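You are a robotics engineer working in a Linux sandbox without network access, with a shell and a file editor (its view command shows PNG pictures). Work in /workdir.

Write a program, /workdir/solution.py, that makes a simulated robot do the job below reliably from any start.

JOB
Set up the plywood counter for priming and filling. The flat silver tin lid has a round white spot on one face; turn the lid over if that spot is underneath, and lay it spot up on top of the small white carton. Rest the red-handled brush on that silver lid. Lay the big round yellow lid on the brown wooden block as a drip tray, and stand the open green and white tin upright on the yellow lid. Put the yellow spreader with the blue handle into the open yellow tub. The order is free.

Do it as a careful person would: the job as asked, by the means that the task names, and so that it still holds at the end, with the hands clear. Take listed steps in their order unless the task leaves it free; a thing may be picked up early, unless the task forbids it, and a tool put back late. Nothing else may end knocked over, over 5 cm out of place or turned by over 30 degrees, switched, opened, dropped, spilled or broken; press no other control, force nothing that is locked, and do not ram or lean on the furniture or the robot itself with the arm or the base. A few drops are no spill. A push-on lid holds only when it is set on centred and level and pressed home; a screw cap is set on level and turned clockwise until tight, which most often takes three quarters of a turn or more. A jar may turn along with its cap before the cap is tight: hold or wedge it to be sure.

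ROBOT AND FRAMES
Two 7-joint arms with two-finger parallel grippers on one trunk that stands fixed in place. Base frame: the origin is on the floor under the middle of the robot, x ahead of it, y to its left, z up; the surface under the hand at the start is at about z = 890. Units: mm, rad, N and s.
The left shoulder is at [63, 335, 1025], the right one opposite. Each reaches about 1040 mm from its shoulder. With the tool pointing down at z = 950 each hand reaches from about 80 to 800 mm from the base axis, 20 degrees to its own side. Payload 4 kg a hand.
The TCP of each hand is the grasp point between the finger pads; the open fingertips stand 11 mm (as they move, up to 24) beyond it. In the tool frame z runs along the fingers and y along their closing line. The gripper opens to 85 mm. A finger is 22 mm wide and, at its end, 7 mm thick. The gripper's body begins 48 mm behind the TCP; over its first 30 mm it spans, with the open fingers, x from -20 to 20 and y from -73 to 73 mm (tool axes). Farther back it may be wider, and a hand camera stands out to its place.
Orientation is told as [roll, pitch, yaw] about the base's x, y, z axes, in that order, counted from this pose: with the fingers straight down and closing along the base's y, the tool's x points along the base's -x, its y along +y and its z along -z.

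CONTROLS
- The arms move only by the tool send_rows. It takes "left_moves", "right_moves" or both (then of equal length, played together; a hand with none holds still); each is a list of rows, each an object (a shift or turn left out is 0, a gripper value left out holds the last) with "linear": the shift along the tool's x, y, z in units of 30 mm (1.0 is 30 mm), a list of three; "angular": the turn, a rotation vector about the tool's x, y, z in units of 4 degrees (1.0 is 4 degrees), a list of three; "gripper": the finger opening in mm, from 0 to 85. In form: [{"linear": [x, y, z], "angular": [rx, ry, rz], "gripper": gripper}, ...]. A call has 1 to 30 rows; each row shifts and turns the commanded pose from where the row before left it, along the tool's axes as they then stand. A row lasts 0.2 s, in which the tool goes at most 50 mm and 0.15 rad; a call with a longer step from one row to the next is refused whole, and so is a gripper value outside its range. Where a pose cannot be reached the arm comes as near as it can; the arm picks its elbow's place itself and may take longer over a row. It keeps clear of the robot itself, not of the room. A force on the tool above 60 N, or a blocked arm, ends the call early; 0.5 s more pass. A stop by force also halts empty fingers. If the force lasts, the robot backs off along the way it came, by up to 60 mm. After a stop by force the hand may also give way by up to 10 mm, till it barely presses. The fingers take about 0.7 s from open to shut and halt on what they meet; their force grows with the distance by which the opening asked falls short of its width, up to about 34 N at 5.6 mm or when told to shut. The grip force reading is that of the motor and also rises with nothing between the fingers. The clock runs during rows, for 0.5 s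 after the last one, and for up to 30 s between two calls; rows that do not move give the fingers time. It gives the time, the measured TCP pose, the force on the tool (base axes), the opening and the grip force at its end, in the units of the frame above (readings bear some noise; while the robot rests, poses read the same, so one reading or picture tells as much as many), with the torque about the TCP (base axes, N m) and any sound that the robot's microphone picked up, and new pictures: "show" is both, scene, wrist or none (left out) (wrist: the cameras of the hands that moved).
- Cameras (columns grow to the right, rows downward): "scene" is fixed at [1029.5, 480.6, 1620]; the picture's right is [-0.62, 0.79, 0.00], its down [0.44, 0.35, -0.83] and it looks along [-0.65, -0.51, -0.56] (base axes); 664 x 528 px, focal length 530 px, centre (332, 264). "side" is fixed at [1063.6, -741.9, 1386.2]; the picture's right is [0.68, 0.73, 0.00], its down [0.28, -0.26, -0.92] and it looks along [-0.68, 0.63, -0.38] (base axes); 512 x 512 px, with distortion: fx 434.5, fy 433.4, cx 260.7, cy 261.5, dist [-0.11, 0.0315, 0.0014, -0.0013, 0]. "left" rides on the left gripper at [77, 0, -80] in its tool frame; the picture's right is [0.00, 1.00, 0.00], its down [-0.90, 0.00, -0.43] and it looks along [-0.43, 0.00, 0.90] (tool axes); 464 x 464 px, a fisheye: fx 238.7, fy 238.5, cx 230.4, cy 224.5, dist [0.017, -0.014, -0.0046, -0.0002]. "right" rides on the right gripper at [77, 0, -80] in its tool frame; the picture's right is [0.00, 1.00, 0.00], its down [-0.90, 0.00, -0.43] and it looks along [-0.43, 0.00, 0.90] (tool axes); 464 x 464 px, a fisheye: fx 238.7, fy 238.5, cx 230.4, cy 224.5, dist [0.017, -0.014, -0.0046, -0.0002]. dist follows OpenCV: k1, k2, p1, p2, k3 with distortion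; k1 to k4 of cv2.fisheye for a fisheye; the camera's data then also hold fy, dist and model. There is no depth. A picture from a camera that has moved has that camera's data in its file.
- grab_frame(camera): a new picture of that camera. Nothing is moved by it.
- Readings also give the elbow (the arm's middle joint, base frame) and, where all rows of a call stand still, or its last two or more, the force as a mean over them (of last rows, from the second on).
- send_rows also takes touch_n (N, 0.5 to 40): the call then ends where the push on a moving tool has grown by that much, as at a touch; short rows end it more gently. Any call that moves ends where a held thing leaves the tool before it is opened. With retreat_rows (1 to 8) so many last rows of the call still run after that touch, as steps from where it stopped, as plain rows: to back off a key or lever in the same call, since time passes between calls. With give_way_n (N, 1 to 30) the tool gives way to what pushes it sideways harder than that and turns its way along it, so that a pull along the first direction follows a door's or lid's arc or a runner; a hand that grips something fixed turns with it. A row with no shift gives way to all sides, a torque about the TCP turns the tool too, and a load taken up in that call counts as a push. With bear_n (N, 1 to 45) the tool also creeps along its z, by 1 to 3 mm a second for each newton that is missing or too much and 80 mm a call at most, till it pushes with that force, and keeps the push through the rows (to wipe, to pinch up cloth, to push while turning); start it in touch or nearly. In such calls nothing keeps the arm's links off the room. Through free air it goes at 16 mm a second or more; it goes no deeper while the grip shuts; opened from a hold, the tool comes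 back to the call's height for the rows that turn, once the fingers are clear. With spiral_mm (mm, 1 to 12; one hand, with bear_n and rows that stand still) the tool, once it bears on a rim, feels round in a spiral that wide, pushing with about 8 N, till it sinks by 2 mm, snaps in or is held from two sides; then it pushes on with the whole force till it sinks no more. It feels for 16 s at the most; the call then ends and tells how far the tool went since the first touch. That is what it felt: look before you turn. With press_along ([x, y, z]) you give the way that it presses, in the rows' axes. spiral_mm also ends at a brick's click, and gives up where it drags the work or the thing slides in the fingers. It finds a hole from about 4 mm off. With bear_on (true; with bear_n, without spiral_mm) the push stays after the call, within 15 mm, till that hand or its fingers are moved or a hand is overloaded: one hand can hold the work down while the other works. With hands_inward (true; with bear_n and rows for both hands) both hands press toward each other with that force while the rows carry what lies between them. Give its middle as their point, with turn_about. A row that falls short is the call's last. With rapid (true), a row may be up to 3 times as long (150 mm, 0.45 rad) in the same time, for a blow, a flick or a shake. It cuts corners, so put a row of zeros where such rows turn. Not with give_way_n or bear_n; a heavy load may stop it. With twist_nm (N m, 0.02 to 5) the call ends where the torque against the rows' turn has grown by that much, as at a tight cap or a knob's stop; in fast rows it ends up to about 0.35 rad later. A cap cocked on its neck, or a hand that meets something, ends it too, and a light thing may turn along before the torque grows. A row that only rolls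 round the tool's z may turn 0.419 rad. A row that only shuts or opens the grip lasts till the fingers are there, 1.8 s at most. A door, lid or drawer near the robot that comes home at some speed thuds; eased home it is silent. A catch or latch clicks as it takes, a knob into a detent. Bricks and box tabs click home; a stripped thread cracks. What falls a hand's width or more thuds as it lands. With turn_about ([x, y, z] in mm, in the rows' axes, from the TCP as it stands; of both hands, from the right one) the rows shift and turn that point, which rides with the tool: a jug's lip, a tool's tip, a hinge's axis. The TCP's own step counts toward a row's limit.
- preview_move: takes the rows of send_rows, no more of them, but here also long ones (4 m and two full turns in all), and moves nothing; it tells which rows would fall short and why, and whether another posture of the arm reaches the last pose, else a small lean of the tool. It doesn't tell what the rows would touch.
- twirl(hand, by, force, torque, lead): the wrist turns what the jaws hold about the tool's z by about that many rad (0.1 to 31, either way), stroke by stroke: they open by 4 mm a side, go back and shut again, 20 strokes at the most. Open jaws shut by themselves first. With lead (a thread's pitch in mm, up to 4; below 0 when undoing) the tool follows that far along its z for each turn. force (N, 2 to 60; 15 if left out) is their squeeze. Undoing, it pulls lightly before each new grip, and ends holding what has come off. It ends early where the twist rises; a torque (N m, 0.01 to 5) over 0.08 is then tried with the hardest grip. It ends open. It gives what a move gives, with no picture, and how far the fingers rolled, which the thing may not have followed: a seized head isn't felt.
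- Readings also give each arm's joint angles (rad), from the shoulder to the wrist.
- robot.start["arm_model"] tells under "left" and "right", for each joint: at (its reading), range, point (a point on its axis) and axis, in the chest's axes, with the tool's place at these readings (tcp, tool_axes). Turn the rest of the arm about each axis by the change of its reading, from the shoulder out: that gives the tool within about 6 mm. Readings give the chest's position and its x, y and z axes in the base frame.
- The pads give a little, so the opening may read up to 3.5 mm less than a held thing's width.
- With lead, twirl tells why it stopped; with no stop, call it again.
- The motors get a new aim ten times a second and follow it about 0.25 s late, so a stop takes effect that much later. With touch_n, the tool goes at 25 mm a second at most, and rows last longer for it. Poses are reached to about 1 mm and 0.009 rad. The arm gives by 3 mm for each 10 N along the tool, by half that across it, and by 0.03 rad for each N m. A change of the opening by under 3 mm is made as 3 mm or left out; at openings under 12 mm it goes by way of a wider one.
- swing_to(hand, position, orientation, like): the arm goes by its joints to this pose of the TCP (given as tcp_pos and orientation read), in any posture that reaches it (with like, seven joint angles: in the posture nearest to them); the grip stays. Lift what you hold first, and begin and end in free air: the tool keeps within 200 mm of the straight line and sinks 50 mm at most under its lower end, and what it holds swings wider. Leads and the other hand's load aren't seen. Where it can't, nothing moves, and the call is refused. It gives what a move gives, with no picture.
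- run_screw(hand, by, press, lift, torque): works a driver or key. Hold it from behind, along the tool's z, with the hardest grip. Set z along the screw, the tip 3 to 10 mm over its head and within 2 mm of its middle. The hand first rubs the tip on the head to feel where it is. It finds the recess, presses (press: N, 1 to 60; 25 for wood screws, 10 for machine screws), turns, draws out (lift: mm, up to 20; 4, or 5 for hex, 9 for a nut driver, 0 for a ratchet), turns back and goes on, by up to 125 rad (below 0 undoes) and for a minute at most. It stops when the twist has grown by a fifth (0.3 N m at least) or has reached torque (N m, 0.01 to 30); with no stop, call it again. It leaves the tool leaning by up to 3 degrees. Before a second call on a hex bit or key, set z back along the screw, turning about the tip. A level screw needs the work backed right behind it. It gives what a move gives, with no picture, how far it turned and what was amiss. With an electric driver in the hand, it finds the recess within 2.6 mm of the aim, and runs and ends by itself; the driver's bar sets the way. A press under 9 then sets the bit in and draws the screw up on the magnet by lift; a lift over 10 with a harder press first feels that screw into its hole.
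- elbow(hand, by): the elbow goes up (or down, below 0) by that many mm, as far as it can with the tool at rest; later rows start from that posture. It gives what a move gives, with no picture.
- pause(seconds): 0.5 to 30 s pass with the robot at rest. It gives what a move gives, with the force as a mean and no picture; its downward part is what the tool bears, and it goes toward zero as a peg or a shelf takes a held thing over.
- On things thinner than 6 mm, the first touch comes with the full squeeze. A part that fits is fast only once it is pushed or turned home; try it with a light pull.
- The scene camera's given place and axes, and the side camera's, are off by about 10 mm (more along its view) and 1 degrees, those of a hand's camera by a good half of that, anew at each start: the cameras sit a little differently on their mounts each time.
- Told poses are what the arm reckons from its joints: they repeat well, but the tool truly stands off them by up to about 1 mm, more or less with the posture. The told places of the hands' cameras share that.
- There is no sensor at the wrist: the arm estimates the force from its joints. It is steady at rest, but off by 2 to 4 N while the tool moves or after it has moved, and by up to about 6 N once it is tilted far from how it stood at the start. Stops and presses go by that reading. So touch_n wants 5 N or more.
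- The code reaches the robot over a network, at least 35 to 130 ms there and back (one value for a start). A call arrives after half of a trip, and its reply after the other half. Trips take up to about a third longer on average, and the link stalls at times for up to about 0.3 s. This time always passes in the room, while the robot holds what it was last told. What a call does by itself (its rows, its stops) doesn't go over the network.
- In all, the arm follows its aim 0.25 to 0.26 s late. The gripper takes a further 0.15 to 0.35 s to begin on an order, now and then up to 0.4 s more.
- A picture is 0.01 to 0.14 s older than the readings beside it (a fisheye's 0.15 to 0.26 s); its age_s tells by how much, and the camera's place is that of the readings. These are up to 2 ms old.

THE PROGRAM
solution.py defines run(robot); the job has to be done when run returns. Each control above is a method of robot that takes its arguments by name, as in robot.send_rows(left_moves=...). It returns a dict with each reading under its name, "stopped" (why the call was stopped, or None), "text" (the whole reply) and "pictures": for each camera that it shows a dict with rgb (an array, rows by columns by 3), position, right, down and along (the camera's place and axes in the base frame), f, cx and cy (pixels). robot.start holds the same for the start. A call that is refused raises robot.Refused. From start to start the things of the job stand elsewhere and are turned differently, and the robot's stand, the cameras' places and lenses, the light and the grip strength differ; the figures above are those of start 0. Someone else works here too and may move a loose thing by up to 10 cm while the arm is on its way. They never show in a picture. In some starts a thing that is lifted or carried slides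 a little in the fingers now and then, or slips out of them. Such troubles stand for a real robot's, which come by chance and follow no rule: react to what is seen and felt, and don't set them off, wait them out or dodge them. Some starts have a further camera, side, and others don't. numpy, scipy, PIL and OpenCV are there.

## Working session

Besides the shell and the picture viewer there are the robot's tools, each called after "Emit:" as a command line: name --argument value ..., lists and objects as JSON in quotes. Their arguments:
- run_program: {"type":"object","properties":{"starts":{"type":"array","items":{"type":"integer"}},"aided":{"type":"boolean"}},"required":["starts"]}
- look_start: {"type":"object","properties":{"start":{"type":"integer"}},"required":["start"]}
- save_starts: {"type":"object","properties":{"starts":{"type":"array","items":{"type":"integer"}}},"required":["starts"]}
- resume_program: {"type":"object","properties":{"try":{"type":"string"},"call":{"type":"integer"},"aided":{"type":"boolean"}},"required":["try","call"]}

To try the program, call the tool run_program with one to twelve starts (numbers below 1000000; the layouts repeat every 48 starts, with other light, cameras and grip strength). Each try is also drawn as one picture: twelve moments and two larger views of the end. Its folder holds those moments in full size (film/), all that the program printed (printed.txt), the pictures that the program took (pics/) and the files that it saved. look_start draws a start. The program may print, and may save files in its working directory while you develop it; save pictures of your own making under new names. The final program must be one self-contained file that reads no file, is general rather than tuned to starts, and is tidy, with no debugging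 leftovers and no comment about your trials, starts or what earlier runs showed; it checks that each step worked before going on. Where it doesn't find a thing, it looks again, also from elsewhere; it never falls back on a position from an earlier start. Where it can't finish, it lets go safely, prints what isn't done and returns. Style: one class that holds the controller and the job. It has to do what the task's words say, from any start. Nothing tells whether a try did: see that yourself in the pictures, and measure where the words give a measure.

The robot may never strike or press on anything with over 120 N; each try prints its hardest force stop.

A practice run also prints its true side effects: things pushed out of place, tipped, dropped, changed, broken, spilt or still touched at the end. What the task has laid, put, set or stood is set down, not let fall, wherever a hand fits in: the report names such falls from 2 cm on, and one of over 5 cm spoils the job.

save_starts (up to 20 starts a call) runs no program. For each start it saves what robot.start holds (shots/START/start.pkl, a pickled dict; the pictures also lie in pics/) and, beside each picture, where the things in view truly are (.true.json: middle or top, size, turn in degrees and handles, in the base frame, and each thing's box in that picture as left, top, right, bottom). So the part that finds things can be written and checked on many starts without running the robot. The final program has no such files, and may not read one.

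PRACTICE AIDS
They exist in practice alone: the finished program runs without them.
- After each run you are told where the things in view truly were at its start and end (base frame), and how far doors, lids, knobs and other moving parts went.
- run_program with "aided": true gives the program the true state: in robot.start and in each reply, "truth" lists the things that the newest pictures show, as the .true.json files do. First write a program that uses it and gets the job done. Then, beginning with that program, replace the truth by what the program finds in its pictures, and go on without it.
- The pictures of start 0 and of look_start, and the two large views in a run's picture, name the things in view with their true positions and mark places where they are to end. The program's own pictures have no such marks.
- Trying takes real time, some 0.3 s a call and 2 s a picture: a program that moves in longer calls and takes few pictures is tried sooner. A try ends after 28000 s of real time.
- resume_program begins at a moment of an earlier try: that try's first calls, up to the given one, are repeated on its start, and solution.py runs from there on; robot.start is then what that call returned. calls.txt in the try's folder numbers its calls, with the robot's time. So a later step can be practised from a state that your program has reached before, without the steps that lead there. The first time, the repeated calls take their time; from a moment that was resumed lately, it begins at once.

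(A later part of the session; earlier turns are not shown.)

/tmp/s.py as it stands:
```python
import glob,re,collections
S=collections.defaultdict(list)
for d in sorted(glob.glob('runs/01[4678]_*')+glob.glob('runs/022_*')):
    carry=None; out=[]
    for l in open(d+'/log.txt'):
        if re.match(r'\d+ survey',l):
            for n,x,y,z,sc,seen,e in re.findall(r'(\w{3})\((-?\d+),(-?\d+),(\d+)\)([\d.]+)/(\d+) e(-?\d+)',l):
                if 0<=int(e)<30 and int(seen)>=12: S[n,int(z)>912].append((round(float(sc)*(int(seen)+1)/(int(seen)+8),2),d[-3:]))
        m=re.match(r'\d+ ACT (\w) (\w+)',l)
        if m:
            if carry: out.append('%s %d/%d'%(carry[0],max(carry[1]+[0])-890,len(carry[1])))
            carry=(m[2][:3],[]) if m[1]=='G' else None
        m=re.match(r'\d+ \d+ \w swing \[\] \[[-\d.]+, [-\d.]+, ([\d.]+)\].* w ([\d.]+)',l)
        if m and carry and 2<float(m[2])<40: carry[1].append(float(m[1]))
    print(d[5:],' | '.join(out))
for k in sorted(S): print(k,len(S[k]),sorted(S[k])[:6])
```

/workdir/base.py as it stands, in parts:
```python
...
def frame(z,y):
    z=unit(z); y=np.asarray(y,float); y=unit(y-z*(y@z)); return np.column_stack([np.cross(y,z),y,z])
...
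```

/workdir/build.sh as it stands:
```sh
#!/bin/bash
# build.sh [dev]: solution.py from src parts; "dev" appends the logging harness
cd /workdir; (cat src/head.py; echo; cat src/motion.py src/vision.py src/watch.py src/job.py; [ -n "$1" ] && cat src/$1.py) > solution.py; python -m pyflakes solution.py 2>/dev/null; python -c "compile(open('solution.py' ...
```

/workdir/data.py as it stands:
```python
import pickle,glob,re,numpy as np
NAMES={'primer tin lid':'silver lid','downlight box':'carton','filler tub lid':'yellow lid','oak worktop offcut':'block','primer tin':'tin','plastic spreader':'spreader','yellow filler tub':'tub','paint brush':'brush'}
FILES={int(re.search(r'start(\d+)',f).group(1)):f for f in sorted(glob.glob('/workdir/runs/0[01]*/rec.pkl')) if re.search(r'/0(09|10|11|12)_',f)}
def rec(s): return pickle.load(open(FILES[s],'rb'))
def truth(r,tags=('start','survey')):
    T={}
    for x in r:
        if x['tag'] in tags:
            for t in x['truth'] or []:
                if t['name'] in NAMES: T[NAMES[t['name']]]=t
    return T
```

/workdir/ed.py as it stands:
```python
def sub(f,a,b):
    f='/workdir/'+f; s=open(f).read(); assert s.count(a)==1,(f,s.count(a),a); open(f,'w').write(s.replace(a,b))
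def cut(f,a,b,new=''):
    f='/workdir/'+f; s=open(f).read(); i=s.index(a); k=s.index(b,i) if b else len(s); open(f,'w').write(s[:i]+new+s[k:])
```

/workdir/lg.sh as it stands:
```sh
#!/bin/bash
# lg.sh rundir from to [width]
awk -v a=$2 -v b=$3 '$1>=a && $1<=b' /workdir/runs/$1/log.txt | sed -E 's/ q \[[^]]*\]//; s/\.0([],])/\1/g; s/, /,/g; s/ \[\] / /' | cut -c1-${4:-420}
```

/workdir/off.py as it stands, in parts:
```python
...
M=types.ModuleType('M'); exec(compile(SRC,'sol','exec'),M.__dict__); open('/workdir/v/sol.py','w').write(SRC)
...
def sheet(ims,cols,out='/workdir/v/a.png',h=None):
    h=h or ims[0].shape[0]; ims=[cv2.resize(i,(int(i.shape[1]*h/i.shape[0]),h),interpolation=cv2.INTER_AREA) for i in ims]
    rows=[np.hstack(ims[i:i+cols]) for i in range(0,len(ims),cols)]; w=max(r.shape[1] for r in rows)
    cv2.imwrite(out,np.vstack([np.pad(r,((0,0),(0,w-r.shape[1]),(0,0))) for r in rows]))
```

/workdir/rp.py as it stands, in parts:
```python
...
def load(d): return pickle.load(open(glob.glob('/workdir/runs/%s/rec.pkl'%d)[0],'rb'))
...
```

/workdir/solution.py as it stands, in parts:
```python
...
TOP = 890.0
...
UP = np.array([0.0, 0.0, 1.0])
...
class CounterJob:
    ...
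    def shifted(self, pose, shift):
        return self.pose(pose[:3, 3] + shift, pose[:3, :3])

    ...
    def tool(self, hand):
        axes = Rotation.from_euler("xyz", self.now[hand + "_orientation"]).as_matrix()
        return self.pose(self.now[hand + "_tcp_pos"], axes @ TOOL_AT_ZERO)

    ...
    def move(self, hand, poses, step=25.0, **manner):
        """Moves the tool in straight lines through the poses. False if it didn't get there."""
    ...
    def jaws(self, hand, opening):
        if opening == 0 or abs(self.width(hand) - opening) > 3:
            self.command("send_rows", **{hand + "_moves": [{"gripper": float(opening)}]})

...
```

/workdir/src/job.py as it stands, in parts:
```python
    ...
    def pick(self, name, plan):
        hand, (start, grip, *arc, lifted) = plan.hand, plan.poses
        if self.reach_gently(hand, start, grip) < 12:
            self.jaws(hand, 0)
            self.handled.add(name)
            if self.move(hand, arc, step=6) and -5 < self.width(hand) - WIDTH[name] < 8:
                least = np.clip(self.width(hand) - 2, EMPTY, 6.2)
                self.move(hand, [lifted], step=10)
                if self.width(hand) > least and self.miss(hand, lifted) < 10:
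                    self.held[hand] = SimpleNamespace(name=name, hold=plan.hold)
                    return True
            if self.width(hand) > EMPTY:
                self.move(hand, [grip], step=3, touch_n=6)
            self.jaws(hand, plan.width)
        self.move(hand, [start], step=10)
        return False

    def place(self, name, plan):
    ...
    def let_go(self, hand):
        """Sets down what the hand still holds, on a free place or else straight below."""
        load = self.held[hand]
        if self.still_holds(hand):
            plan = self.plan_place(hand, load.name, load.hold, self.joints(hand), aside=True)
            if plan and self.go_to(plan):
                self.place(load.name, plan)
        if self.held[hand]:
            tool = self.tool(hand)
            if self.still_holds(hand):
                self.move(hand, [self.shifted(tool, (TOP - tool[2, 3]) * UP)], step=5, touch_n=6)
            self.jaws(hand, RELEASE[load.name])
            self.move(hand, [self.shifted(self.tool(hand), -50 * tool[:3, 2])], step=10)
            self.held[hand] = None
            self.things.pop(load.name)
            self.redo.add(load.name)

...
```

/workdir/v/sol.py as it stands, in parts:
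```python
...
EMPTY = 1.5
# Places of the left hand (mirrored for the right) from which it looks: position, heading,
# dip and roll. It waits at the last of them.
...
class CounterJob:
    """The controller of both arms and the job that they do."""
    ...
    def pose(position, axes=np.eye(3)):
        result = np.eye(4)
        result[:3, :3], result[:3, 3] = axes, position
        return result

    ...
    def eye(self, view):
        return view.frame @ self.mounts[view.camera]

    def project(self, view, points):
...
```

View /workdir/v/a.png

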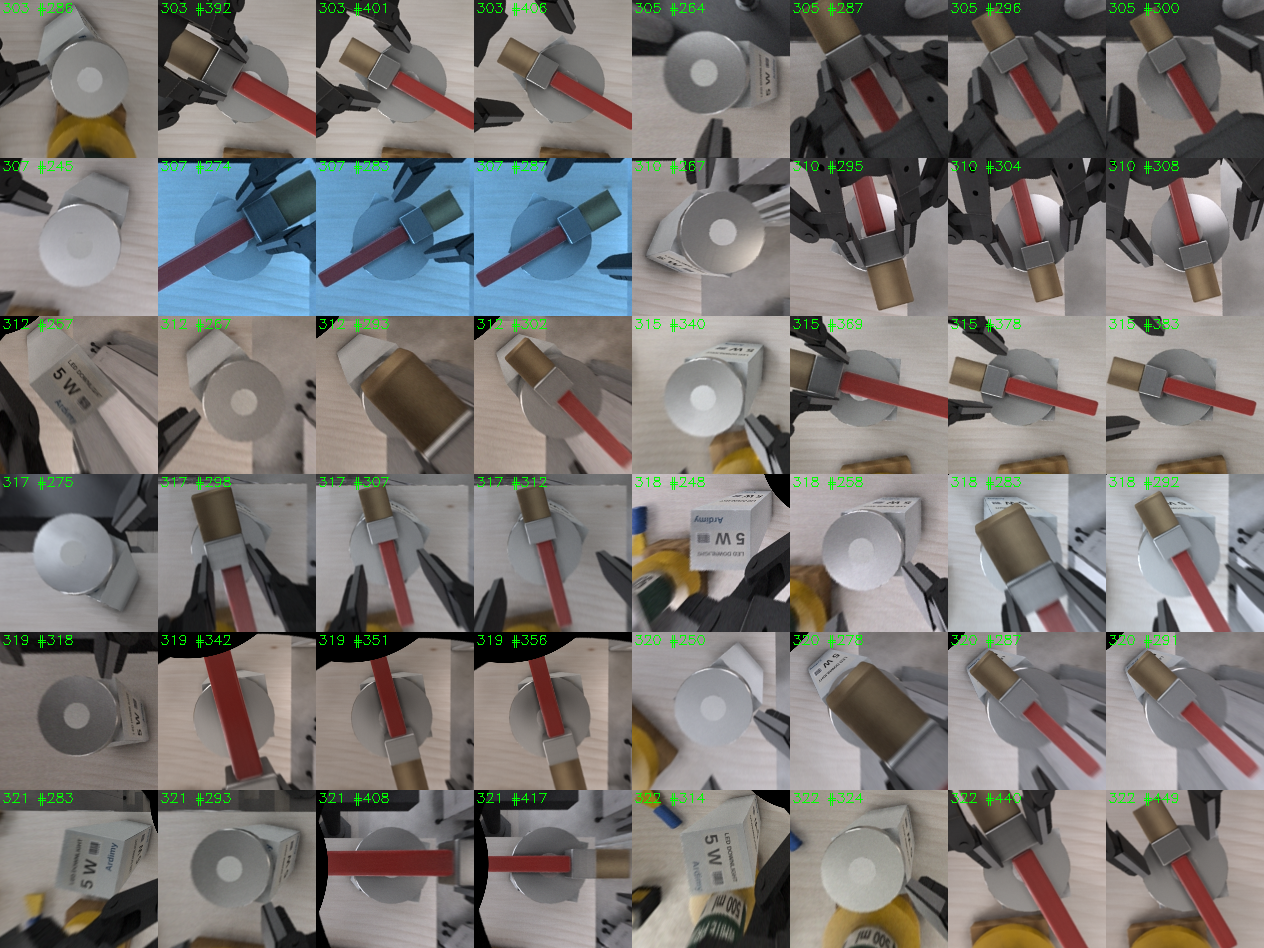

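```bash
cd /workdir && ./lg.sh 035_start315 134 150 250; echo; ./lg.sh 035_start319 114 128 250; echo; ./lg.sh 035_start322 136 164 250
```

```text
136 look tub(631,-340,890)0.56/98 e-1 blo(897,64,889)0.65/70 e-1 yel(909,69,916)0.71/95 e-1 tin(909,67,981)0.53/117 e-1 car(630,40,890)0.57/75 e-1 sil(744,24,890)0.44/43 e-1 spr(811,-169,889)0.58/44 e-1 bru(424,-321,889)0.68/65 e-1 spot False high [0
136 ACT P tin left 1.68177874159293 45.0
137 208 l send_ [898.2,115.2,1038.7] F [-1.1,-0.3,-6] w 7.6   
138 212 l send_ ['touch_n'] [897,115.5,1003.5] F [0.8,0.1,-2.4] w 7.2  stopped in row 14 (left hand): the force on the tool changed by as much as was asked; the commanded pose now lies on the 
139 212 l send_ ['touch_n'] [897.7,114.1,1003.5] F [-0.3,1.9,2.9] w 7.2   
140 213 l send_ ['touch_n'] [897.4,114.9,1003.5] F [-1.1,0.4,7.1] w 7.2   
141 216 l send_ [897.2,115,1003.4] F [-1.7,0.3,-0.9] w 22.0   
142 217 l send_ [898.3,114.7,1027.1] F [-1.4,0.7,-1.3] w 22.0   
143 219 l send_ [898.4,114.8,1027.2] F [-1.6,1,-1.3] w 85.2   
146 222 l swing [886.8,125.1,1052.3] F [-0.7,0.4,0.1] w 85.2 dq 0.01  
147 223 l swing [886.9,124.9,1053.9] F [-0.5,-0.1,0.3] w 85.2 dq 0.01  
148 224 l swing [877.4,134.5,1058.5] F [-0.9,-0.9,-2] w 85.2 dq 0.01  
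149 228 l swing [513.7,200.1,1228.4] F [-0.6,0.4,-1.3] w 85.2 dq 0.01  
150 229 l swing [494.4,199.7,1236.1] F [0.2,0.7,-0.9] w 85.2 dq 0.02  

116 look tub(751,-369,890)0.64/99 e-1 blo(906,86,890)0.64/59 e-1 yel(912,91,916)0.75/76 e-1 tin(911,89,983)0.54/111 e-1 car(512,190,890)0.56/74 e-1 sil(533,57,890)0.53/25 e-1 spr(832,-131,889)0.69/47 e-1 bru(463,-318,889)0.66/67 e-1 spot False high [
116 ACT P tin left 1.8941455347852258 45.0
117 187 l send_ [905.5,138.7,1036.2] F [3.1,-1,-4.3] w 8.4   
118 190 l send_ ['touch_n'] [906.2,137.8,1002.8] F [4.5,-2.1,-1.9] w 8.4  stopped in row 14 (left hand): the force on the tool changed by as much as was asked; the commanded pose now lies on the 
119 192 l send_ ['touch_n'] [905.8,138.2,1002.8] F [5.7,-1.1,4.4] w 8.4   
120 193 l send_ ['touch_n'] [905.4,138.3,1002.9] F [4.5,-0.3,9.7] w 8.0   
121 196 l send_ [905.5,139.7,1003.1] F [3.3,-2.2,-0.9] w 22.0   
122 198 l send_ [905.6,136.5,1021.7] F [2.9,-1.2,-2.2] w 22.0   
123 199 l send_ [905.8,136.6,1021.3] F [3.1,-1.4,-1.6] w 85.3   
126 205 l swing [499.3,201.2,1232.3] F [1,-2.1,0.2] w 85.3 dq 0.01  
127 206 l swing [480.4,200.5,1240.3] F [1.9,-0.7,1.1] w 85.3 dq 0.03  

136 look blo(980,92,889)0.55/65 e-1 yel(982,93,916)0.64/89 e-1 tin(795,294,890)0.40/154 e-1 car(761,122,890)0.58/62 e-1 sil(784,-9,890)0.49/47 e-1 spr(750,-153,889)0.59/61 e-1 bru(510,-318,889)0.59/67 e-1 tub(853,-419,890)0.63/102 e-1 spot False high
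136 ACT G tin left 4.943254831170963 34.99961628580253
137 242 l send_ [772,336.9,998.3] F [0,0.6,1.1] w 42.3   
138 246 l send_ ['touch_n'] [771.9,337.2,953.9] F [0.5,1.3,3.2] w 42.3   
139 248 l send_ [772.2,336.5,954.7] F [2,-1.3,4.9] w 11.3   
140 249 l send_ [772,338,996.9] F [0.6,0.7,-4.2] w 8.1   
141 250 l swing [785,326.7,998.8] F [0.7,2,-2.7] w 8.1 dq 0.02  
142 252 l swing [808.4,310.3,1004.1] F [-0.6,0.3,-4.1] w 8.1 dq 0.03  
143 253 l swing [844.4,281.5,1021.3] F [-0.5,-0.2,-2.2] w 8.1 dq 0.02  
144 255 l swing [852.7,274.6,1027.1] F [-1.7,0.9,-3.3] w 8.1 dq 0.02  
145 256 l swing [865.5,256.9,1043] F [1,1.6,-4] w 8.1 dq 0.02  
146 256 l swing [873.2,246.2,1047.5] F [0.1,1,-4.8] w 8.1 dq 0.02  
147 258 l swing [893.9,217.2,1067] F [-0.6,0.9,-3.5] w 8.1 dq 0.02  
148 259 l swing [912.6,193,1087.2] F [-0.1,0.7,-3.5] w 8.1 dq 0.01  
149 261 l swing [958.8,150,1063] F [-0.8,1.5,-3] w 8.1 dq 0.01  
150 262 l swing [978.8,141.4,1015.4] F [-1.1,0.5,-3.5] w 6.9 dq 0.02  
151 263 l send_ [979.1,141.7,1012.1] F [0.4,1.1,-3.2] w 6.4  stopped in row 2 (left hand): the arm was blocked; the commanded pose is now the measured one 
156 look blo(981,94,889)0.66/51 e-1 yel(981,93,916)0.63/79 e-1 tin(988,94,948)0.43/116 e-1 car(762,121,890)0.56/33 e-1 sil(783,-9,890)0.49/41 e-1 spr(750,-153,889)0.59/61 e-1 bru(510,-318,889)0.59/67 e-1 tub(852,-419,890)0.62/101 e-1 spot False high 
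156 ACT P tin left 3.4656993569154904 35.00000000000001
157 267 l send_ [970,140.8,1017.6] F [-0.1,0.2,-5.6] w 6.4   
158 268 l send_ ['touch_n'] [969.4,141,1013.6] F [-1,0.5,-3.5] w 6.9   
159 271 l send_ ['touch_n'] [969.8,140.1,1013.8] F [-0.1,0.2,-2.4] w 6.9   
160 273 l send_ ['touch_n'] [969.4,141.4,1012.7] F [-0.2,-0.6,0] w 6.9  stopped in row 5 (left hand): the force on the tool changed by as much as was asked; the commanded pose now lies on the  
161 274 l send_ [969,140.5,1012.7] F [0.1,-0.9,0.8] w 22.1   
162 275 l send_ [969.4,140.7,1042] F [-1.3,1.1,-1.6] w 22.1   
```

```bash
cd /workdir; ./build.sh && tail -5 solution.py && md5sum solution.py
```

```text
1570 solution.py
                      + "".join(f" The {thing} was not found on the counter." for thing in missing))


def run(robot):
    CounterJob(robot).work()
39b81b4d790e82ceed35c0e0eecd94db  solution.py
```

Emit:
run_program --starts '[293,294,298,311,324,325,327,331,332,333,334,335]'

```text
start 293: the program ran to its end; ended at 611 s after 374 calls; force stops 0; side effects: none; picture: runs/036_start293/film.png
truly, at the start (base frame, mm): primer tin lid middle [549.0, 642.0, 4.0], turned 180.0 degrees; downlight box middle [547.0, 331.0, 945.0], turned 180.0 degrees; filler tub lid middle [460.0, -50.0, 906.0], turned -90.0 degrees; oak worktop offcut middle [827.0, 66.0, 903.0], turned -129.0 degrees; primer tin middle [691.0, 348.0, 925.0], turned 150.0 degrees; plastic spreader middle [814.0, -206.0, 898.0], turned -124.0 degrees; yellow filler tub middle [576.0, -375.0, 979.0], turned -175.0 degrees; paint brush middle [477.0, -227.0, 896.0], turned 3.0 degrees
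truly, at the end (base frame, mm): primer tin lid middle [549.0, 642.0, 4.0], turned 180.0 degrees; downlight box middle [547.0, 331.0, 945.0], turned 180.0 degrees; filler tub lid middle [830.0, 71.0, 934.0], turned -129.0 degrees; oak worktop offcut middle [827.0, 66.0, 903.0], turned -129.0 degrees; primer tin middle [823.0, 72.0, 973.0], turned 165.0 degrees; yellow filler tub middle [576.0, -375.0, 979.0], turned -175.0 degrees; paint brush middle [477.0, -227.0, 896.0], turned 3.0 degrees
truly, parts that move: peninsula top drawer slides from 0 (shut) to 410 (open) mm: 0 at the start, 0 to 0 on the way, 0 at the end; peninsula middle drawer slides from 0 (shut) to 410 (open) mm: 0 at the start, 0 to 0 on the way, 0 at the end
Not done: the silver lid is not in its place at the carton. The silver lid was not found on the counter.
Not done: the brush is not in its place at the silver lid. The silver lid was not found on the counter.

start 294: the program ran to its end; ended at 579 s after 357 calls; force stops 0; side effects: none; picture: runs/036_start294/film.png
truly, at the start (base frame, mm): primer tin lid middle [130.0, 269.0, 7.0], turned 169.0 degrees; downlight box middle [465.0, 160.0, 945.0], turned -119.0 degrees; filler tub lid middle [460.0, -50.0, 906.0], turned -90.0 degrees; oak worktop offcut middle [861.0, 74.0, 903.0], turned 11.0 degrees; primer tin middle [527.0, 333.0, 925.0], turned 168.0 degrees; plastic spreader middle [807.0, -246.0, 898.0], turned 142.0 degrees; yellow filler tub middle [586.0, -292.0, 979.0], turned 88.0 degrees; paint brush middle [418.0, -382.0, 896.0], turned 88.0 degrees
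truly, at the end (base frame, mm): primer tin lid middle [130.0, 269.0, 7.0], turned 169.0 degrees; downlight box middle [465.0, 160.0, 945.0], turned -119.0 degrees; filler tub lid middle [861.0, 68.0, 933.0], turned -36.0 degrees; oak worktop offcut middle [861.0, 74.0, 903.0], turned 11.0 degrees; primer tin middle [839.0, 84.0, 973.0], turned 80.0 degrees; yellow filler tub middle [586.0, -292.0, 979.0], turned 88.0 degrees; paint brush middle [418.0, -382.0, 896.0], turned 88.0 degrees
truly, parts that move: peninsula top drawer slides from 0 (shut) to 410 (open) mm: 0 at the start, 0 to 0 on the way, 0 at the end; peninsula middle drawer slides from 0 (shut) to 410 (open) mm: 0 at the start, 0 to 0 on the way, 0 at the end
Not done: the silver lid is not in its place at the carton. The silver lid was not found on the counter.
Not done: the brush is not in its place at the silver lid. The silver lid was not found on the counter.

start 298: the program ran to its end; ended at 438 s after 287 calls; force stops 0; side effects: none; picture: runs/036_start298/film.png
truly, at the start (base frame, mm): primer tin lid middle [198.0, 245.0, 7.0], turned -70.0 degrees; downlight box middle [502.0, 317.0, 945.0], turned -74.0 degrees; filler tub lid middle [510.0, -50.0, 906.0], turned -90.0 degrees; oak worktop offcut middle [796.0, 97.0, 903.0], turned -71.0 degrees; primer tin middle [828.0, 302.0, 925.0], turned 98.0 degrees; plastic spreader middle [818.0, -140.0, 898.0], turned 170.0 degrees; yellow filler tub middle [718.0, -368.0, 979.0], turned -142.0 degrees; paint brush middle [493.0, -389.0, 896.0], turned 51.0 degrees
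truly, at the end (base frame, mm): primer tin lid middle [198.0, 245.0, 7.0], turned -70.0 degrees; downlight box middle [502.0, 317.0, 945.0], turned -74.0 degrees; filler tub lid middle [807.0, 101.0, 934.0], turned -58.0 degrees; oak worktop offcut middle [796.0, 97.0, 903.0], turned -71.0 degrees; primer tin middle [804.0, 99.0, 973.0], turned 89.0 degrees; yellow filler tub middle [718.0, -368.0, 979.0], turned -142.0 degrees; paint brush middle [493.0, -389.0, 896.0], turned 51.0 degrees
truly, parts that move: peninsula top drawer slides from 0 (shut) to 410 (open) mm: 0 at the start, 0 to 0 on the way, 0 at the end; peninsula middle drawer slides from 0 (shut) to 410 (open) mm: 0 at the start, 0 to 0 on the way, 0 at the end
Not done: the silver lid is not in its place at the carton. The silver lid was not found on the counter.
Not done: the brush is not in its place at the silver lid. The silver lid was not found on the counter.

start 311: the program ran to its end; ended at 409 s after 249 calls; force stops 0; side effects: none; picture: runs/036_start311/film.png
truly, at the start (base frame, mm): primer tin lid middle [413.0, 566.0, 4.0], turned -170.0 degrees; downlight box middle [466.0, 268.0, 945.0], turned -170.0 degrees; filler tub lid middle [460.0, -100.0, 906.0], turned -90.0 degrees; oak worktop offcut middle [729.0, 9.0, 903.0], turned 106.0 degrees; primer tin middle [908.0, 318.0, 925.0], turned -91.0 degrees; plastic spreader middle [705.0, -195.0, 898.0], turned -148.0 degrees; yellow filler tub middle [650.0, -391.0, 979.0], turned 13.0 degrees; paint brush middle [385.0, -321.0, 896.0], turned -110.0 degrees
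truly, at the end (base frame, mm): primer tin lid middle [413.0, 566.0, 4.0], turned -170.0 degrees; downlight box middle [466.0, 268.0, 945.0], turned -170.0 degrees; filler tub lid middle [723.0, 5.0, 933.0], turned -57.0 degrees; oak worktop offcut middle [729.0, 9.0, 903.0], turned 106.0 degrees; primer tin middle [721.0, 5.0, 973.0], turned -116.0 degrees; yellow filler tub middle [650.0, -391.0, 979.0], turned 13.0 degrees; paint brush middle [385.0, -321.0, 896.0], turned -110.0 degrees
truly, parts that move: peninsula top drawer slides from 0 (shut) to 410 (open) mm: 0 at the start, 0 to 0 on the way, 0 at the end; peninsula middle drawer slides from 0 (shut) to 410 (open) mm: 0 at the start, 0 to 0 on the way, 0 at the end
Not done: the silver lid is not in its place at the carton. The silver lid was not found on the counter.
Not done: the brush is not in its place at the silver lid. The silver lid was not found on the counter.

start 324: the program ran to its end; ended at 478 s after 329 calls; force stops 0; side effects: none; picture: runs/036_start324/film.png
truly, at the start (base frame, mm): primer tin lid middle [734.0, 270.0, 894.0], turned 179.0 degrees; downlight box middle [732.0, 137.0, 945.0], turned 179.0 degrees; filler tub lid middle [460.0, -100.0, 906.0], turned -90.0 degrees; oak worktop offcut middle [752.0, -43.0, 903.0], turned 72.0 degrees; primer tin middle [896.0, 311.0, 925.0], turned 57.0 degrees; plastic spreader middle [861.0, -305.0, 898.0], turned 153.0 degrees; yellow filler tub middle [644.0, -377.0, 979.0], turned 90.0 degrees; paint brush middle [410.0, -319.0, 896.0], turned 141.0 degrees
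truly, at the end (base frame, mm): primer tin lid middle [731.0, 134.0, 1004.0], turned 25.0 degrees; downlight box middle [733.0, 140.0, 945.0], turned 180.0 degrees; filler tub lid middle [759.0, -48.0, 933.0], turned -50.0 degrees; oak worktop offcut middle [752.0, -43.0, 903.0], turned 72.0 degrees; primer tin middle [757.0, -47.0, 973.0], turned 24.0 degrees; yellow filler tub middle [644.0, -377.0, 979.0], turned 90.0 degrees; paint brush middle [739.0, 136.0, 1015.0], turned -165.0 degrees
truly, parts that move: peninsula top drawer slides from 0 (shut) to 410 (open) mm: 0 at the start, 0 to 0 on the way, 0 at the end; peninsula middle drawer slides from 0 (shut) to 410 (open) mm: 0 at the start, 0 to 0 on the way, 0 at the end

start 325: the program ran to its end; ended at 417 s after 287 calls; force stops 0; side effects: none; picture: runs/036_start325/film.png
truly, at the start (base frame, mm): primer tin lid middle [669.0, 190.0, 894.0], turned -59.0 degrees; downlight box middle [782.0, 259.0, 945.0], turned -59.0 degrees; filler tub lid middle [510.0, -50.0, 906.0], turned -90.0 degrees; oak worktop offcut middle [856.0, -85.0, 903.0], turned 65.0 degrees; primer tin middle [959.0, 241.0, 925.0], turned -148.0 degrees; plastic spreader middle [609.0, -233.0, 898.0], turned 179.0 degrees; yellow filler tub middle [883.0, -373.0, 979.0], turned -53.0 degrees; paint brush middle [475.0, -330.0, 896.0], turned -1.0 degrees
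truly, at the end (base frame, mm): primer tin lid middle [784.0, 259.0, 1004.0], turned -69.0 degrees; downlight box middle [774.0, 268.0, 945.0], turned -59.0 degrees; filler tub lid middle [862.0, -85.0, 933.0], turned -59.0 degrees; oak worktop offcut middle [856.0, -85.0, 903.0], turned 65.0 degrees; primer tin middle [861.0, -85.0, 973.0], turned 172.0 degrees; yellow filler tub middle [883.0, -373.0, 979.0], turned -53.0 degrees; paint brush middle [778.0, 258.0, 1015.0], turned 44.0 degrees
truly, parts that move: peninsula top drawer slides from 0 (shut) to 410 (open) mm: 0 at the start, 0 to 0 on the way, 0 at the end; peninsula middle drawer slides from 0 (shut) to 410 (open) mm: 0 at the start, 0 to 0 on the way, 0 at the end

start 327: the program ran to its end; ended at 555 s after 369 calls; force stops 0; side effects: none; picture: runs/036_start327/film.png
truly, at the start (base frame, mm): primer tin lid middle [574.0, 308.0, 919.0], turned 55.0 degrees; downlight box middle [485.0, 350.0, 945.0], turned 61.0 degrees; filler tub lid middle [460.0, -50.0, 906.0], turned -90.0 degrees; oak worktop offcut middle [856.0, 63.0, 903.0], turned -122.0 degrees; primer tin middle [670.0, 268.0, 925.0], turned 78.0 degrees; plastic spreader middle [710.0, -173.0, 898.0], turned -12.0 degrees; yellow filler tub middle [603.0, -348.0, 979.0], turned 95.0 degrees; paint brush middle [421.0, -347.0, 896.0], turned -117.0 degrees
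truly, at the end (base frame, mm): primer tin lid middle [485.0, 350.0, 1004.0], turned -48.0 degrees; downlight box middle [484.0, 348.0, 945.0], turned 61.0 degrees; filler tub lid middle [861.0, 62.0, 934.0], turned -49.0 degrees; oak worktop offcut middle [856.0, 63.0, 903.0], turned -122.0 degrees; primer tin middle [859.0, 62.0, 973.0], turned 82.0 degrees; yellow filler tub middle [603.0, -348.0, 979.0], turned 95.0 degrees; paint brush middle [491.0, 359.0, 1015.0], turned -120.0 degrees
truly, parts that move: peninsula top drawer slides from 0 (shut) to 410 (open) mm: 0 at the start, 0 to 0 on the way, 0 at the end; peninsula middle drawer slides from 0 (shut) to 410 (open) mm: 0 at the start, 0 to 0 on the way, 0 at the end

start 331: the program ran to its end; ended at 494 s after 300 calls; force stops 0; side effects: none; picture: runs/036_start331/film.png
truly, at the start (base frame, mm): primer tin lid middle [581.0, 141.0, 894.0], turned 162.0 degrees; downlight box middle [497.0, 75.0, 945.0], turned 137.0 degrees; filler tub lid middle [310.0, -100.0, 906.0], turned -90.0 degrees; oak worktop offcut middle [728.0, 56.0, 903.0], turned 169.0 degrees; primer tin middle [595.0, 251.0, 925.0], turned 109.0 degrees; plastic spreader middle [688.0, -405.0, 898.0], turned 136.0 degrees; yellow filler tub middle [475.0, -344.0, 979.0], turned 103.0 degrees; paint brush middle [274.0, -340.0, 896.0], turned -83.0 degrees
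truly, at the end (base frame, mm): primer tin lid middle [502.0, 92.0, 1004.0], turned 14.0 degrees; downlight box middle [504.0, 93.0, 945.0], turned 139.0 degrees; filler tub lid middle [735.0, 62.0, 933.0], turned -63.0 degrees; oak worktop offcut middle [728.0, 56.0, 903.0], turned 169.0 degrees; primer tin middle [708.0, 57.0, 973.0], turned 60.0 degrees; yellow filler tub middle [475.0, -344.0, 979.0], turned 103.0 degrees; paint brush middle [495.0, 92.0, 1015.0], turned -15.0 degrees
truly, parts that move: peninsula top drawer slides from 0 (shut) to 410 (open) mm: 0 at the start, 0 to 0 on the way, 0 at the end

start 332: the program ran to its end; ended at 536 s after 343 calls; force stops 0; side effects: none; picture: runs/036_start332/film.png
truly, at the start (base frame, mm): primer tin lid middle [612.0, 297.0, 894.0], turned 91.0 degrees; downlight box middle [478.0, 295.0, 945.0], turned 91.0 degrees; filler tub lid middle [460.0, -100.0, 906.0], turned -90.0 degrees; oak worktop offcut middle [911.0, 71.0, 903.0], turned -160.0 degrees; primer tin middle [626.0, 138.0, 925.0], turned -146.0 degrees; plastic spreader middle [830.0, -195.0, 898.0], turned -177.0 degrees; yellow filler tub middle [679.0, -399.0, 979.0], turned 37.0 degrees; paint brush middle [436.0, -411.0, 896.0], turned -77.0 degrees
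truly, at the end (base frame, mm): primer tin lid middle [483.0, 284.0, 1004.0], turned 117.0 degrees; downlight box middle [479.0, 294.0, 945.0], turned 91.0 degrees; filler tub lid middle [918.0, 73.0, 933.0], turned -45.0 degrees; oak worktop offcut middle [911.0, 71.0, 903.0], turned -160.0 degrees; primer tin middle [900.0, 83.0, 973.0], turned 158.0 degrees; yellow filler tub middle [679.0, -399.0, 979.0], turned 37.0 degrees; paint brush middle [486.0, 296.0, 1015.0], turned -105.0 degrees
truly, parts that move: peninsula top drawer slides from 0 (shut) to 410 (open) mm: 0 at the start, 0 to 0 on the way, 0 at the end; peninsula middle drawer slides from 0 (shut) to 410 (open) mm: 0 at the start, 0 to 0 on the way, 0 at the end

start 333: the program ran to its end; ended at 453 s after 303 calls; force stops 0; side effects: none; picture: runs/036_start333/film.png
truly, at the start (base frame, mm): primer tin lid middle [408.0, 357.0, 894.0], turned -153.0 degrees; downlight box middle [467.0, 238.0, 945.0], turned -153.0 degrees; filler tub lid middle [410.0, -50.0, 906.0], turned -90.0 degrees; oak worktop offcut middle [684.0, 116.0, 903.0], turned -107.0 degrees; primer tin middle [690.0, 351.0, 925.0], turned -86.0 degrees; plastic spreader middle [641.0, -160.0, 898.0], turned 31.0 degrees; yellow filler tub middle [562.0, -355.0, 979.0], turned -100.0 degrees; paint brush middle [346.0, -374.0, 896.0], turned 52.0 degrees
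truly, at the end (base frame, mm): primer tin lid middle [470.0, 232.0, 1004.0], turned -1.0 degrees; downlight box middle [467.0, 238.0, 945.0], turned -154.0 degrees; filler tub lid middle [695.0, 117.0, 934.0], turned -34.0 degrees; oak worktop offcut middle [684.0, 116.0, 903.0], turned -107.0 degrees; primer tin middle [690.0, 115.0, 973.0], turned -130.0 degrees; yellow filler tub middle [562.0, -355.0, 979.0], turned -100.0 degrees; paint brush middle [478.0, 233.0, 1015.0], turned -165.0 degrees
truly, parts that move: peninsula top drawer slides from 0 (shut) to 410 (open) mm: 0 at the start, 0 to 0 on the way, 0 at the end; peninsula middle drawer slides from 0 (shut) to 410 (open) mm: 0 at the start, 0 to 0 on the way, 0 at the end

start 334: the program ran to its end; ended at 401 s after 279 calls; force stops 0; side effects: none; picture: runs/036_start334/film.png
truly, at the start (base frame, mm): primer tin lid middle [513.0, 219.0, 894.0], turned 119.0 degrees; downlight box middle [386.0, 148.0, 945.0], turned 119.0 degrees; filler tub lid middle [460.0, -100.0, 906.0], turned -90.0 degrees; oak worktop offcut middle [685.0, -13.0, 903.0], turned -4.0 degrees; primer tin middle [916.0, 216.0, 925.0], turned 159.0 degrees; plastic spreader middle [733.0, -167.0, 898.0], turned 7.0 degrees; yellow filler tub middle [733.0, -401.0, 979.0], turned 10.0 degrees; paint brush middle [479.0, -391.0, 896.0], turned -57.0 degrees
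truly, at the end (base frame, mm): primer tin lid middle [386.0, 145.0, 1004.0], turned 59.0 degrees; downlight box middle [386.0, 150.0, 945.0], turned 119.0 degrees; filler tub lid middle [692.0, -11.0, 933.0], turned -50.0 degrees; oak worktop offcut middle [685.0, -13.0, 903.0], turned -4.0 degrees; primer tin middle [669.0, -25.0, 973.0], turned 121.0 degrees; yellow filler tub middle [733.0, -401.0, 979.0], turned 10.0 degrees; paint brush middle [378.0, 141.0, 1015.0], turned 30.0 degrees
truly, parts that move: peninsula top drawer slides from 0 (shut) to 410 (open) mm: 0 at the start, 0 to 0 on the way, 0 at the end; peninsula middle drawer slides from 0 (shut) to 410 (open) mm: 0 at the start, 0 to 0 on the way, 0 at the end

start 335: the program ran to its end; ended at 484 s after 314 calls; force stops 0; side effects: none; picture: runs/036_start335/film.png
truly, at the start (base frame, mm): primer tin lid middle [453.0, 260.0, 894.0], turned -166.0 degrees; downlight box middle [486.0, 131.0, 945.0], turned -166.0 degrees; filler tub lid middle [410.0, -50.0, 906.0], turned -90.0 degrees; oak worktop offcut middle [822.0, 38.0, 903.0], turned 166.0 degrees; primer tin middle [718.0, 285.0, 925.0], turned 100.0 degrees; plastic spreader middle [692.0, -174.0, 898.0], turned -11.0 degrees; yellow filler tub middle [522.0, -378.0, 979.0], turned -90.0 degrees; paint brush middle [370.0, -272.0, 896.0], turned -90.0 degrees
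truly, at the end (base frame, mm): primer tin lid middle [486.0, 119.0, 1004.0], turned -3.0 degrees; downlight box middle [486.0, 130.0, 945.0], turned -166.0 degrees; filler tub lid middle [827.0, 41.0, 933.0], turned -74.0 degrees; oak worktop offcut middle [822.0, 38.0, 903.0], turned 166.0 degrees; primer tin middle [815.0, 59.0, 973.0], turned 53.0 degrees; yellow filler tub middle [522.0, -378.0, 979.0], turned -90.0 degrees; paint brush middle [478.0, 122.0, 1015.0], turned -15.0 degrees
truly, parts that move: peninsula top drawer slides from 0 (shut) to 410 (open) mm: 0 at the start, 0 to 0 on the way, 0 at the end; peninsula middle drawer slides from 0 (shut) to 410 (open) mm: 0 at the start, 0 to 0 on the way, 0 at the end
```

```bash
cd /workdir
python chk.py 036 324:733,140 325:774,268 327:484,348 331:504,93 332:479,294 333:467,238 334:386,150 335:486,130; cp v/a.png v/b.png
```

```text
(no output)
```

View /workdir/v/b.png

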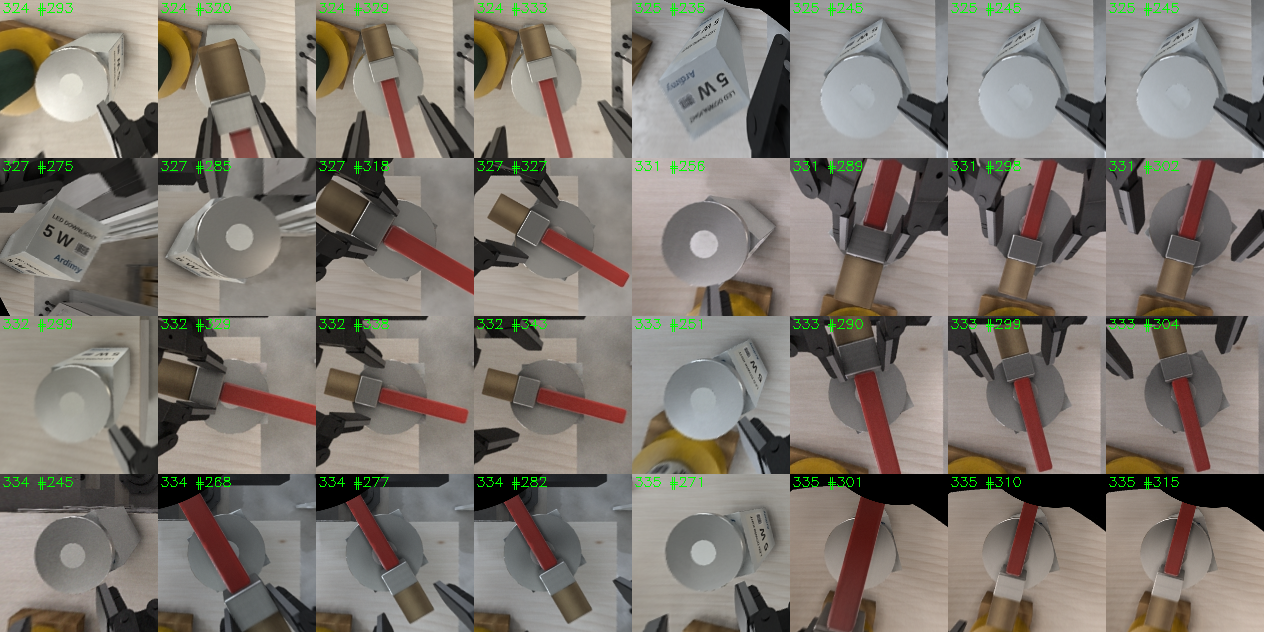

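View /workdir/runs/036_start331/film.png

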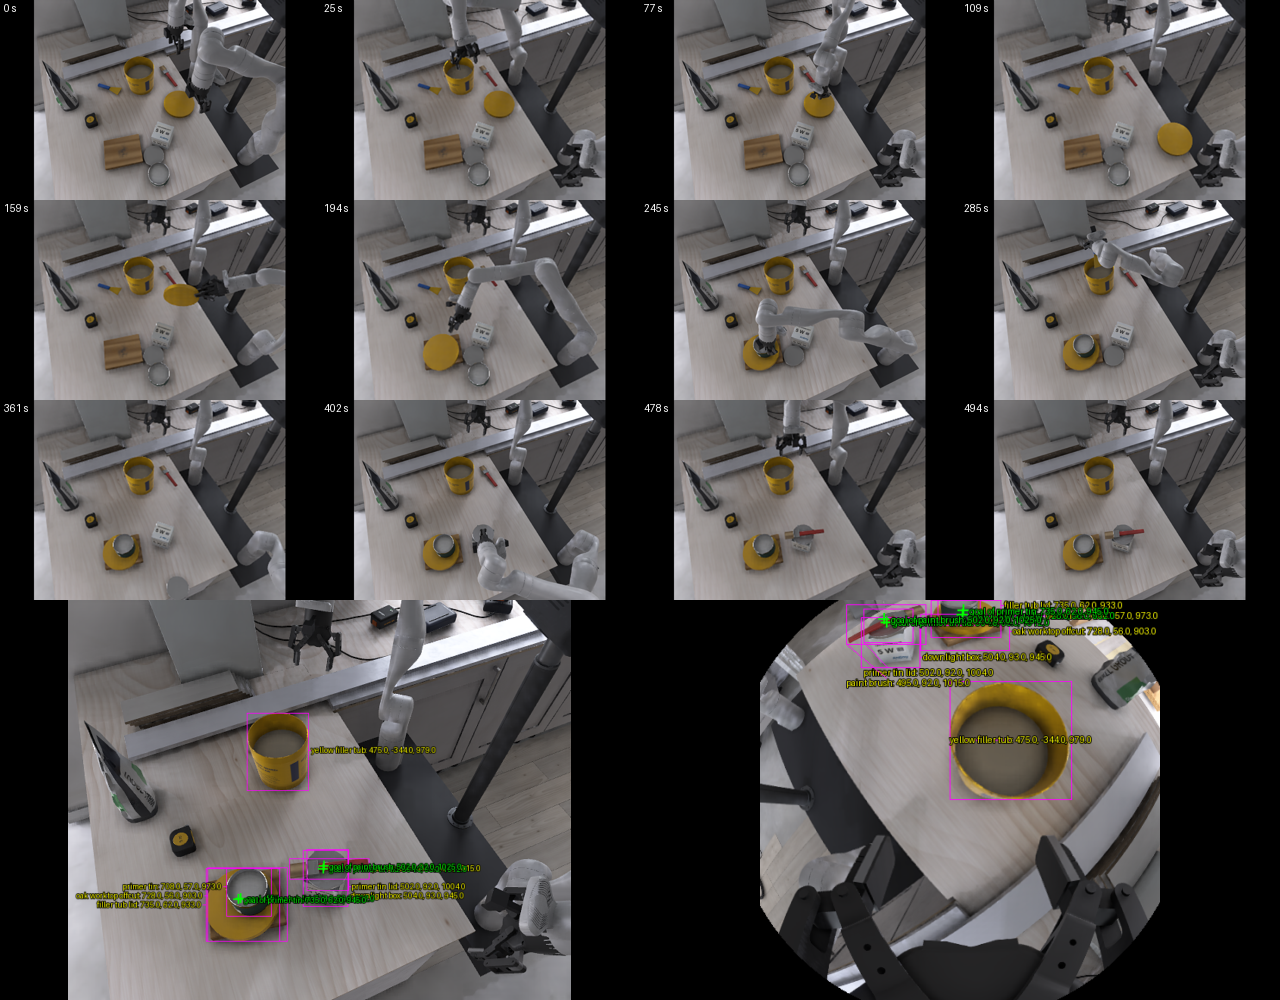

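```bash
cd /workdir && cat > seq.py <<'EOF'
"""seq.py rundir cam x,y,z half [from]: crops of one fixed camera over time"""
import sys,glob,json,cv2,numpy as np
from off import M,sheet
from types import SimpleNamespace
j=M.CounterJob.__new__(M.CounterJob); j.mounts={'c':np.eye(4)}; ims=[]
for a in sys.argv[1:]:
  d,cam,c,half,lo,hi=a.split(':'); c=np.array(list(map(float,c.split(','))))
  for f in sorted(glob.glob('runs/%s/pics/*%s.json'%(d,cam))):
    n=int(f.split('/')[-1][:3])
    if not int(lo)<=n<=int(hi): continue
    p=json.load(open(f)); v=SimpleNamespace(camera='c',frame=j.pose(p['position'],np.column_stack([p[k] for k in ('right','down','along')])),focal=np.array([p['f'],p.get('fy',p['f'])]),centre=np.array([p['cx'],p['cy']]),dist=np.array(p.get('dist',np.zeros(5))),fisheye=p.get('model')=='fisheye')
    x,y=(j.project(v,c[None])[0]+300).astype(int); h=int(float(half)*p['f']/np.linalg.norm(v.frame[:3,3]-c))
    im=cv2.resize(np.pad(cv2.imread(f[:-4]+'png'),((300,300),(300,300),(0,0)))[y-h:y+h,x-h:x+h],(210,210),interpolation=cv2.INTER_CUBIC)
    cv2.drawMarker(im,(105,105),(0,0,255),0,12); cv2.putText(im,'%s #%d'%(d[-3:],n),(2,12),0,.45,(0,255,0)); ims.append(im)
sheet(ims,6)
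EOF
python seq.py 036_start331:scene:497,75,1000:170:150:310 036_start325:scene:782,259,1000:170:150:270
```

```text
(no output)
```

View /workdir/v/a.png

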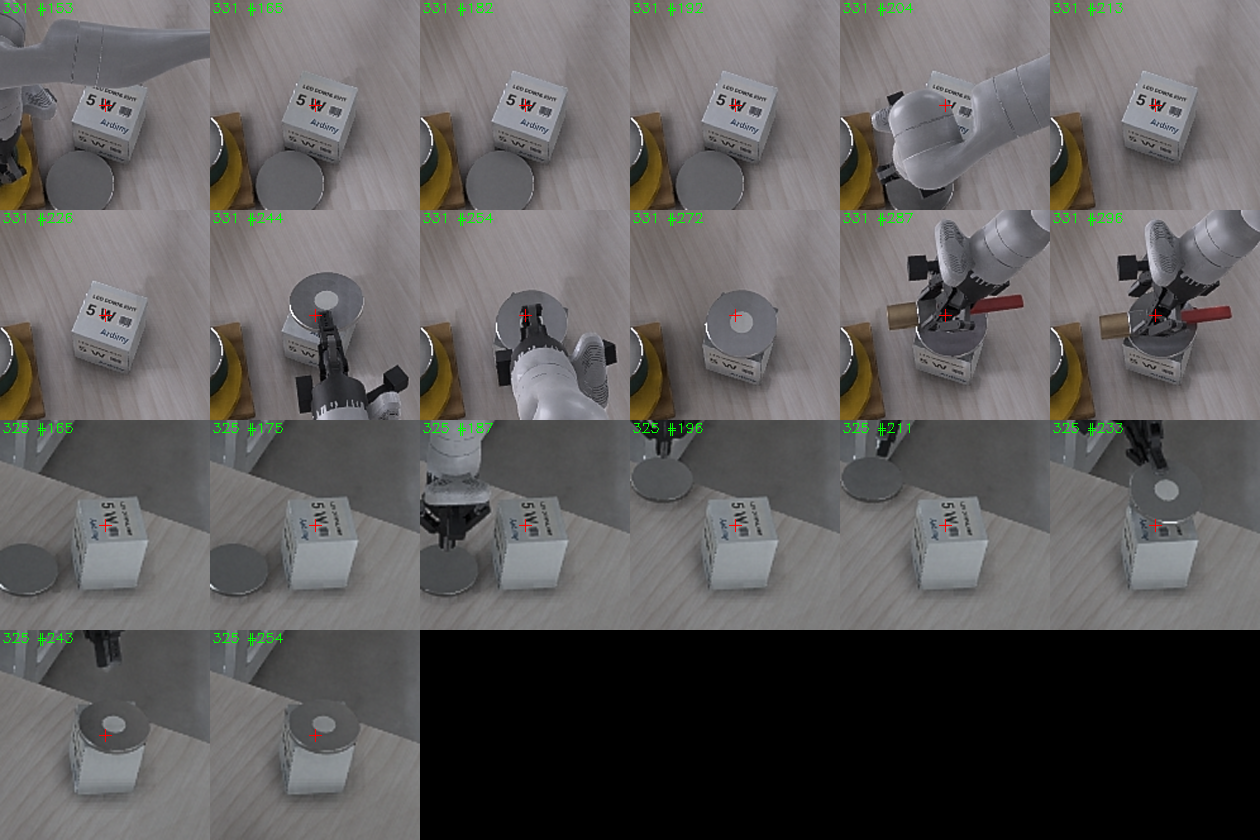

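```bash
cd /workdir && cat > /tmp/p.py <<'EOF'
from ed import *
J='src/job.py'
sub(J,'''                self.move(hand, [grip], step=3, touch_n=6)
            self.jaws(hand, plan.width)
''','''                self.move(hand, [grip], step=3, touch_n=6)
            else:
                print(f"The {name} was missed or has slipped while it was lifted.")
            self.jaws(hand, plan.width)
''')
sub(J,'''                self.move(hand, [self.shifted(tool, (TOP - tool[2, 3]) * UP)], step=5, touch_n=6)
''','''                self.move(hand, [self.shifted(tool, (TOP - tool[2, 3]) * UP)], step=5, touch_n=6)
            else:
                print(f"The {load.name} has slipped while it was carried.")
''')
EOF
PYTHONPATH=. python /tmp/p.py; ./build.sh; md5sum solution.py
```

```text
1574 solution.py
e14ec2f6372fb562560f825ff978f899  solution.py
```

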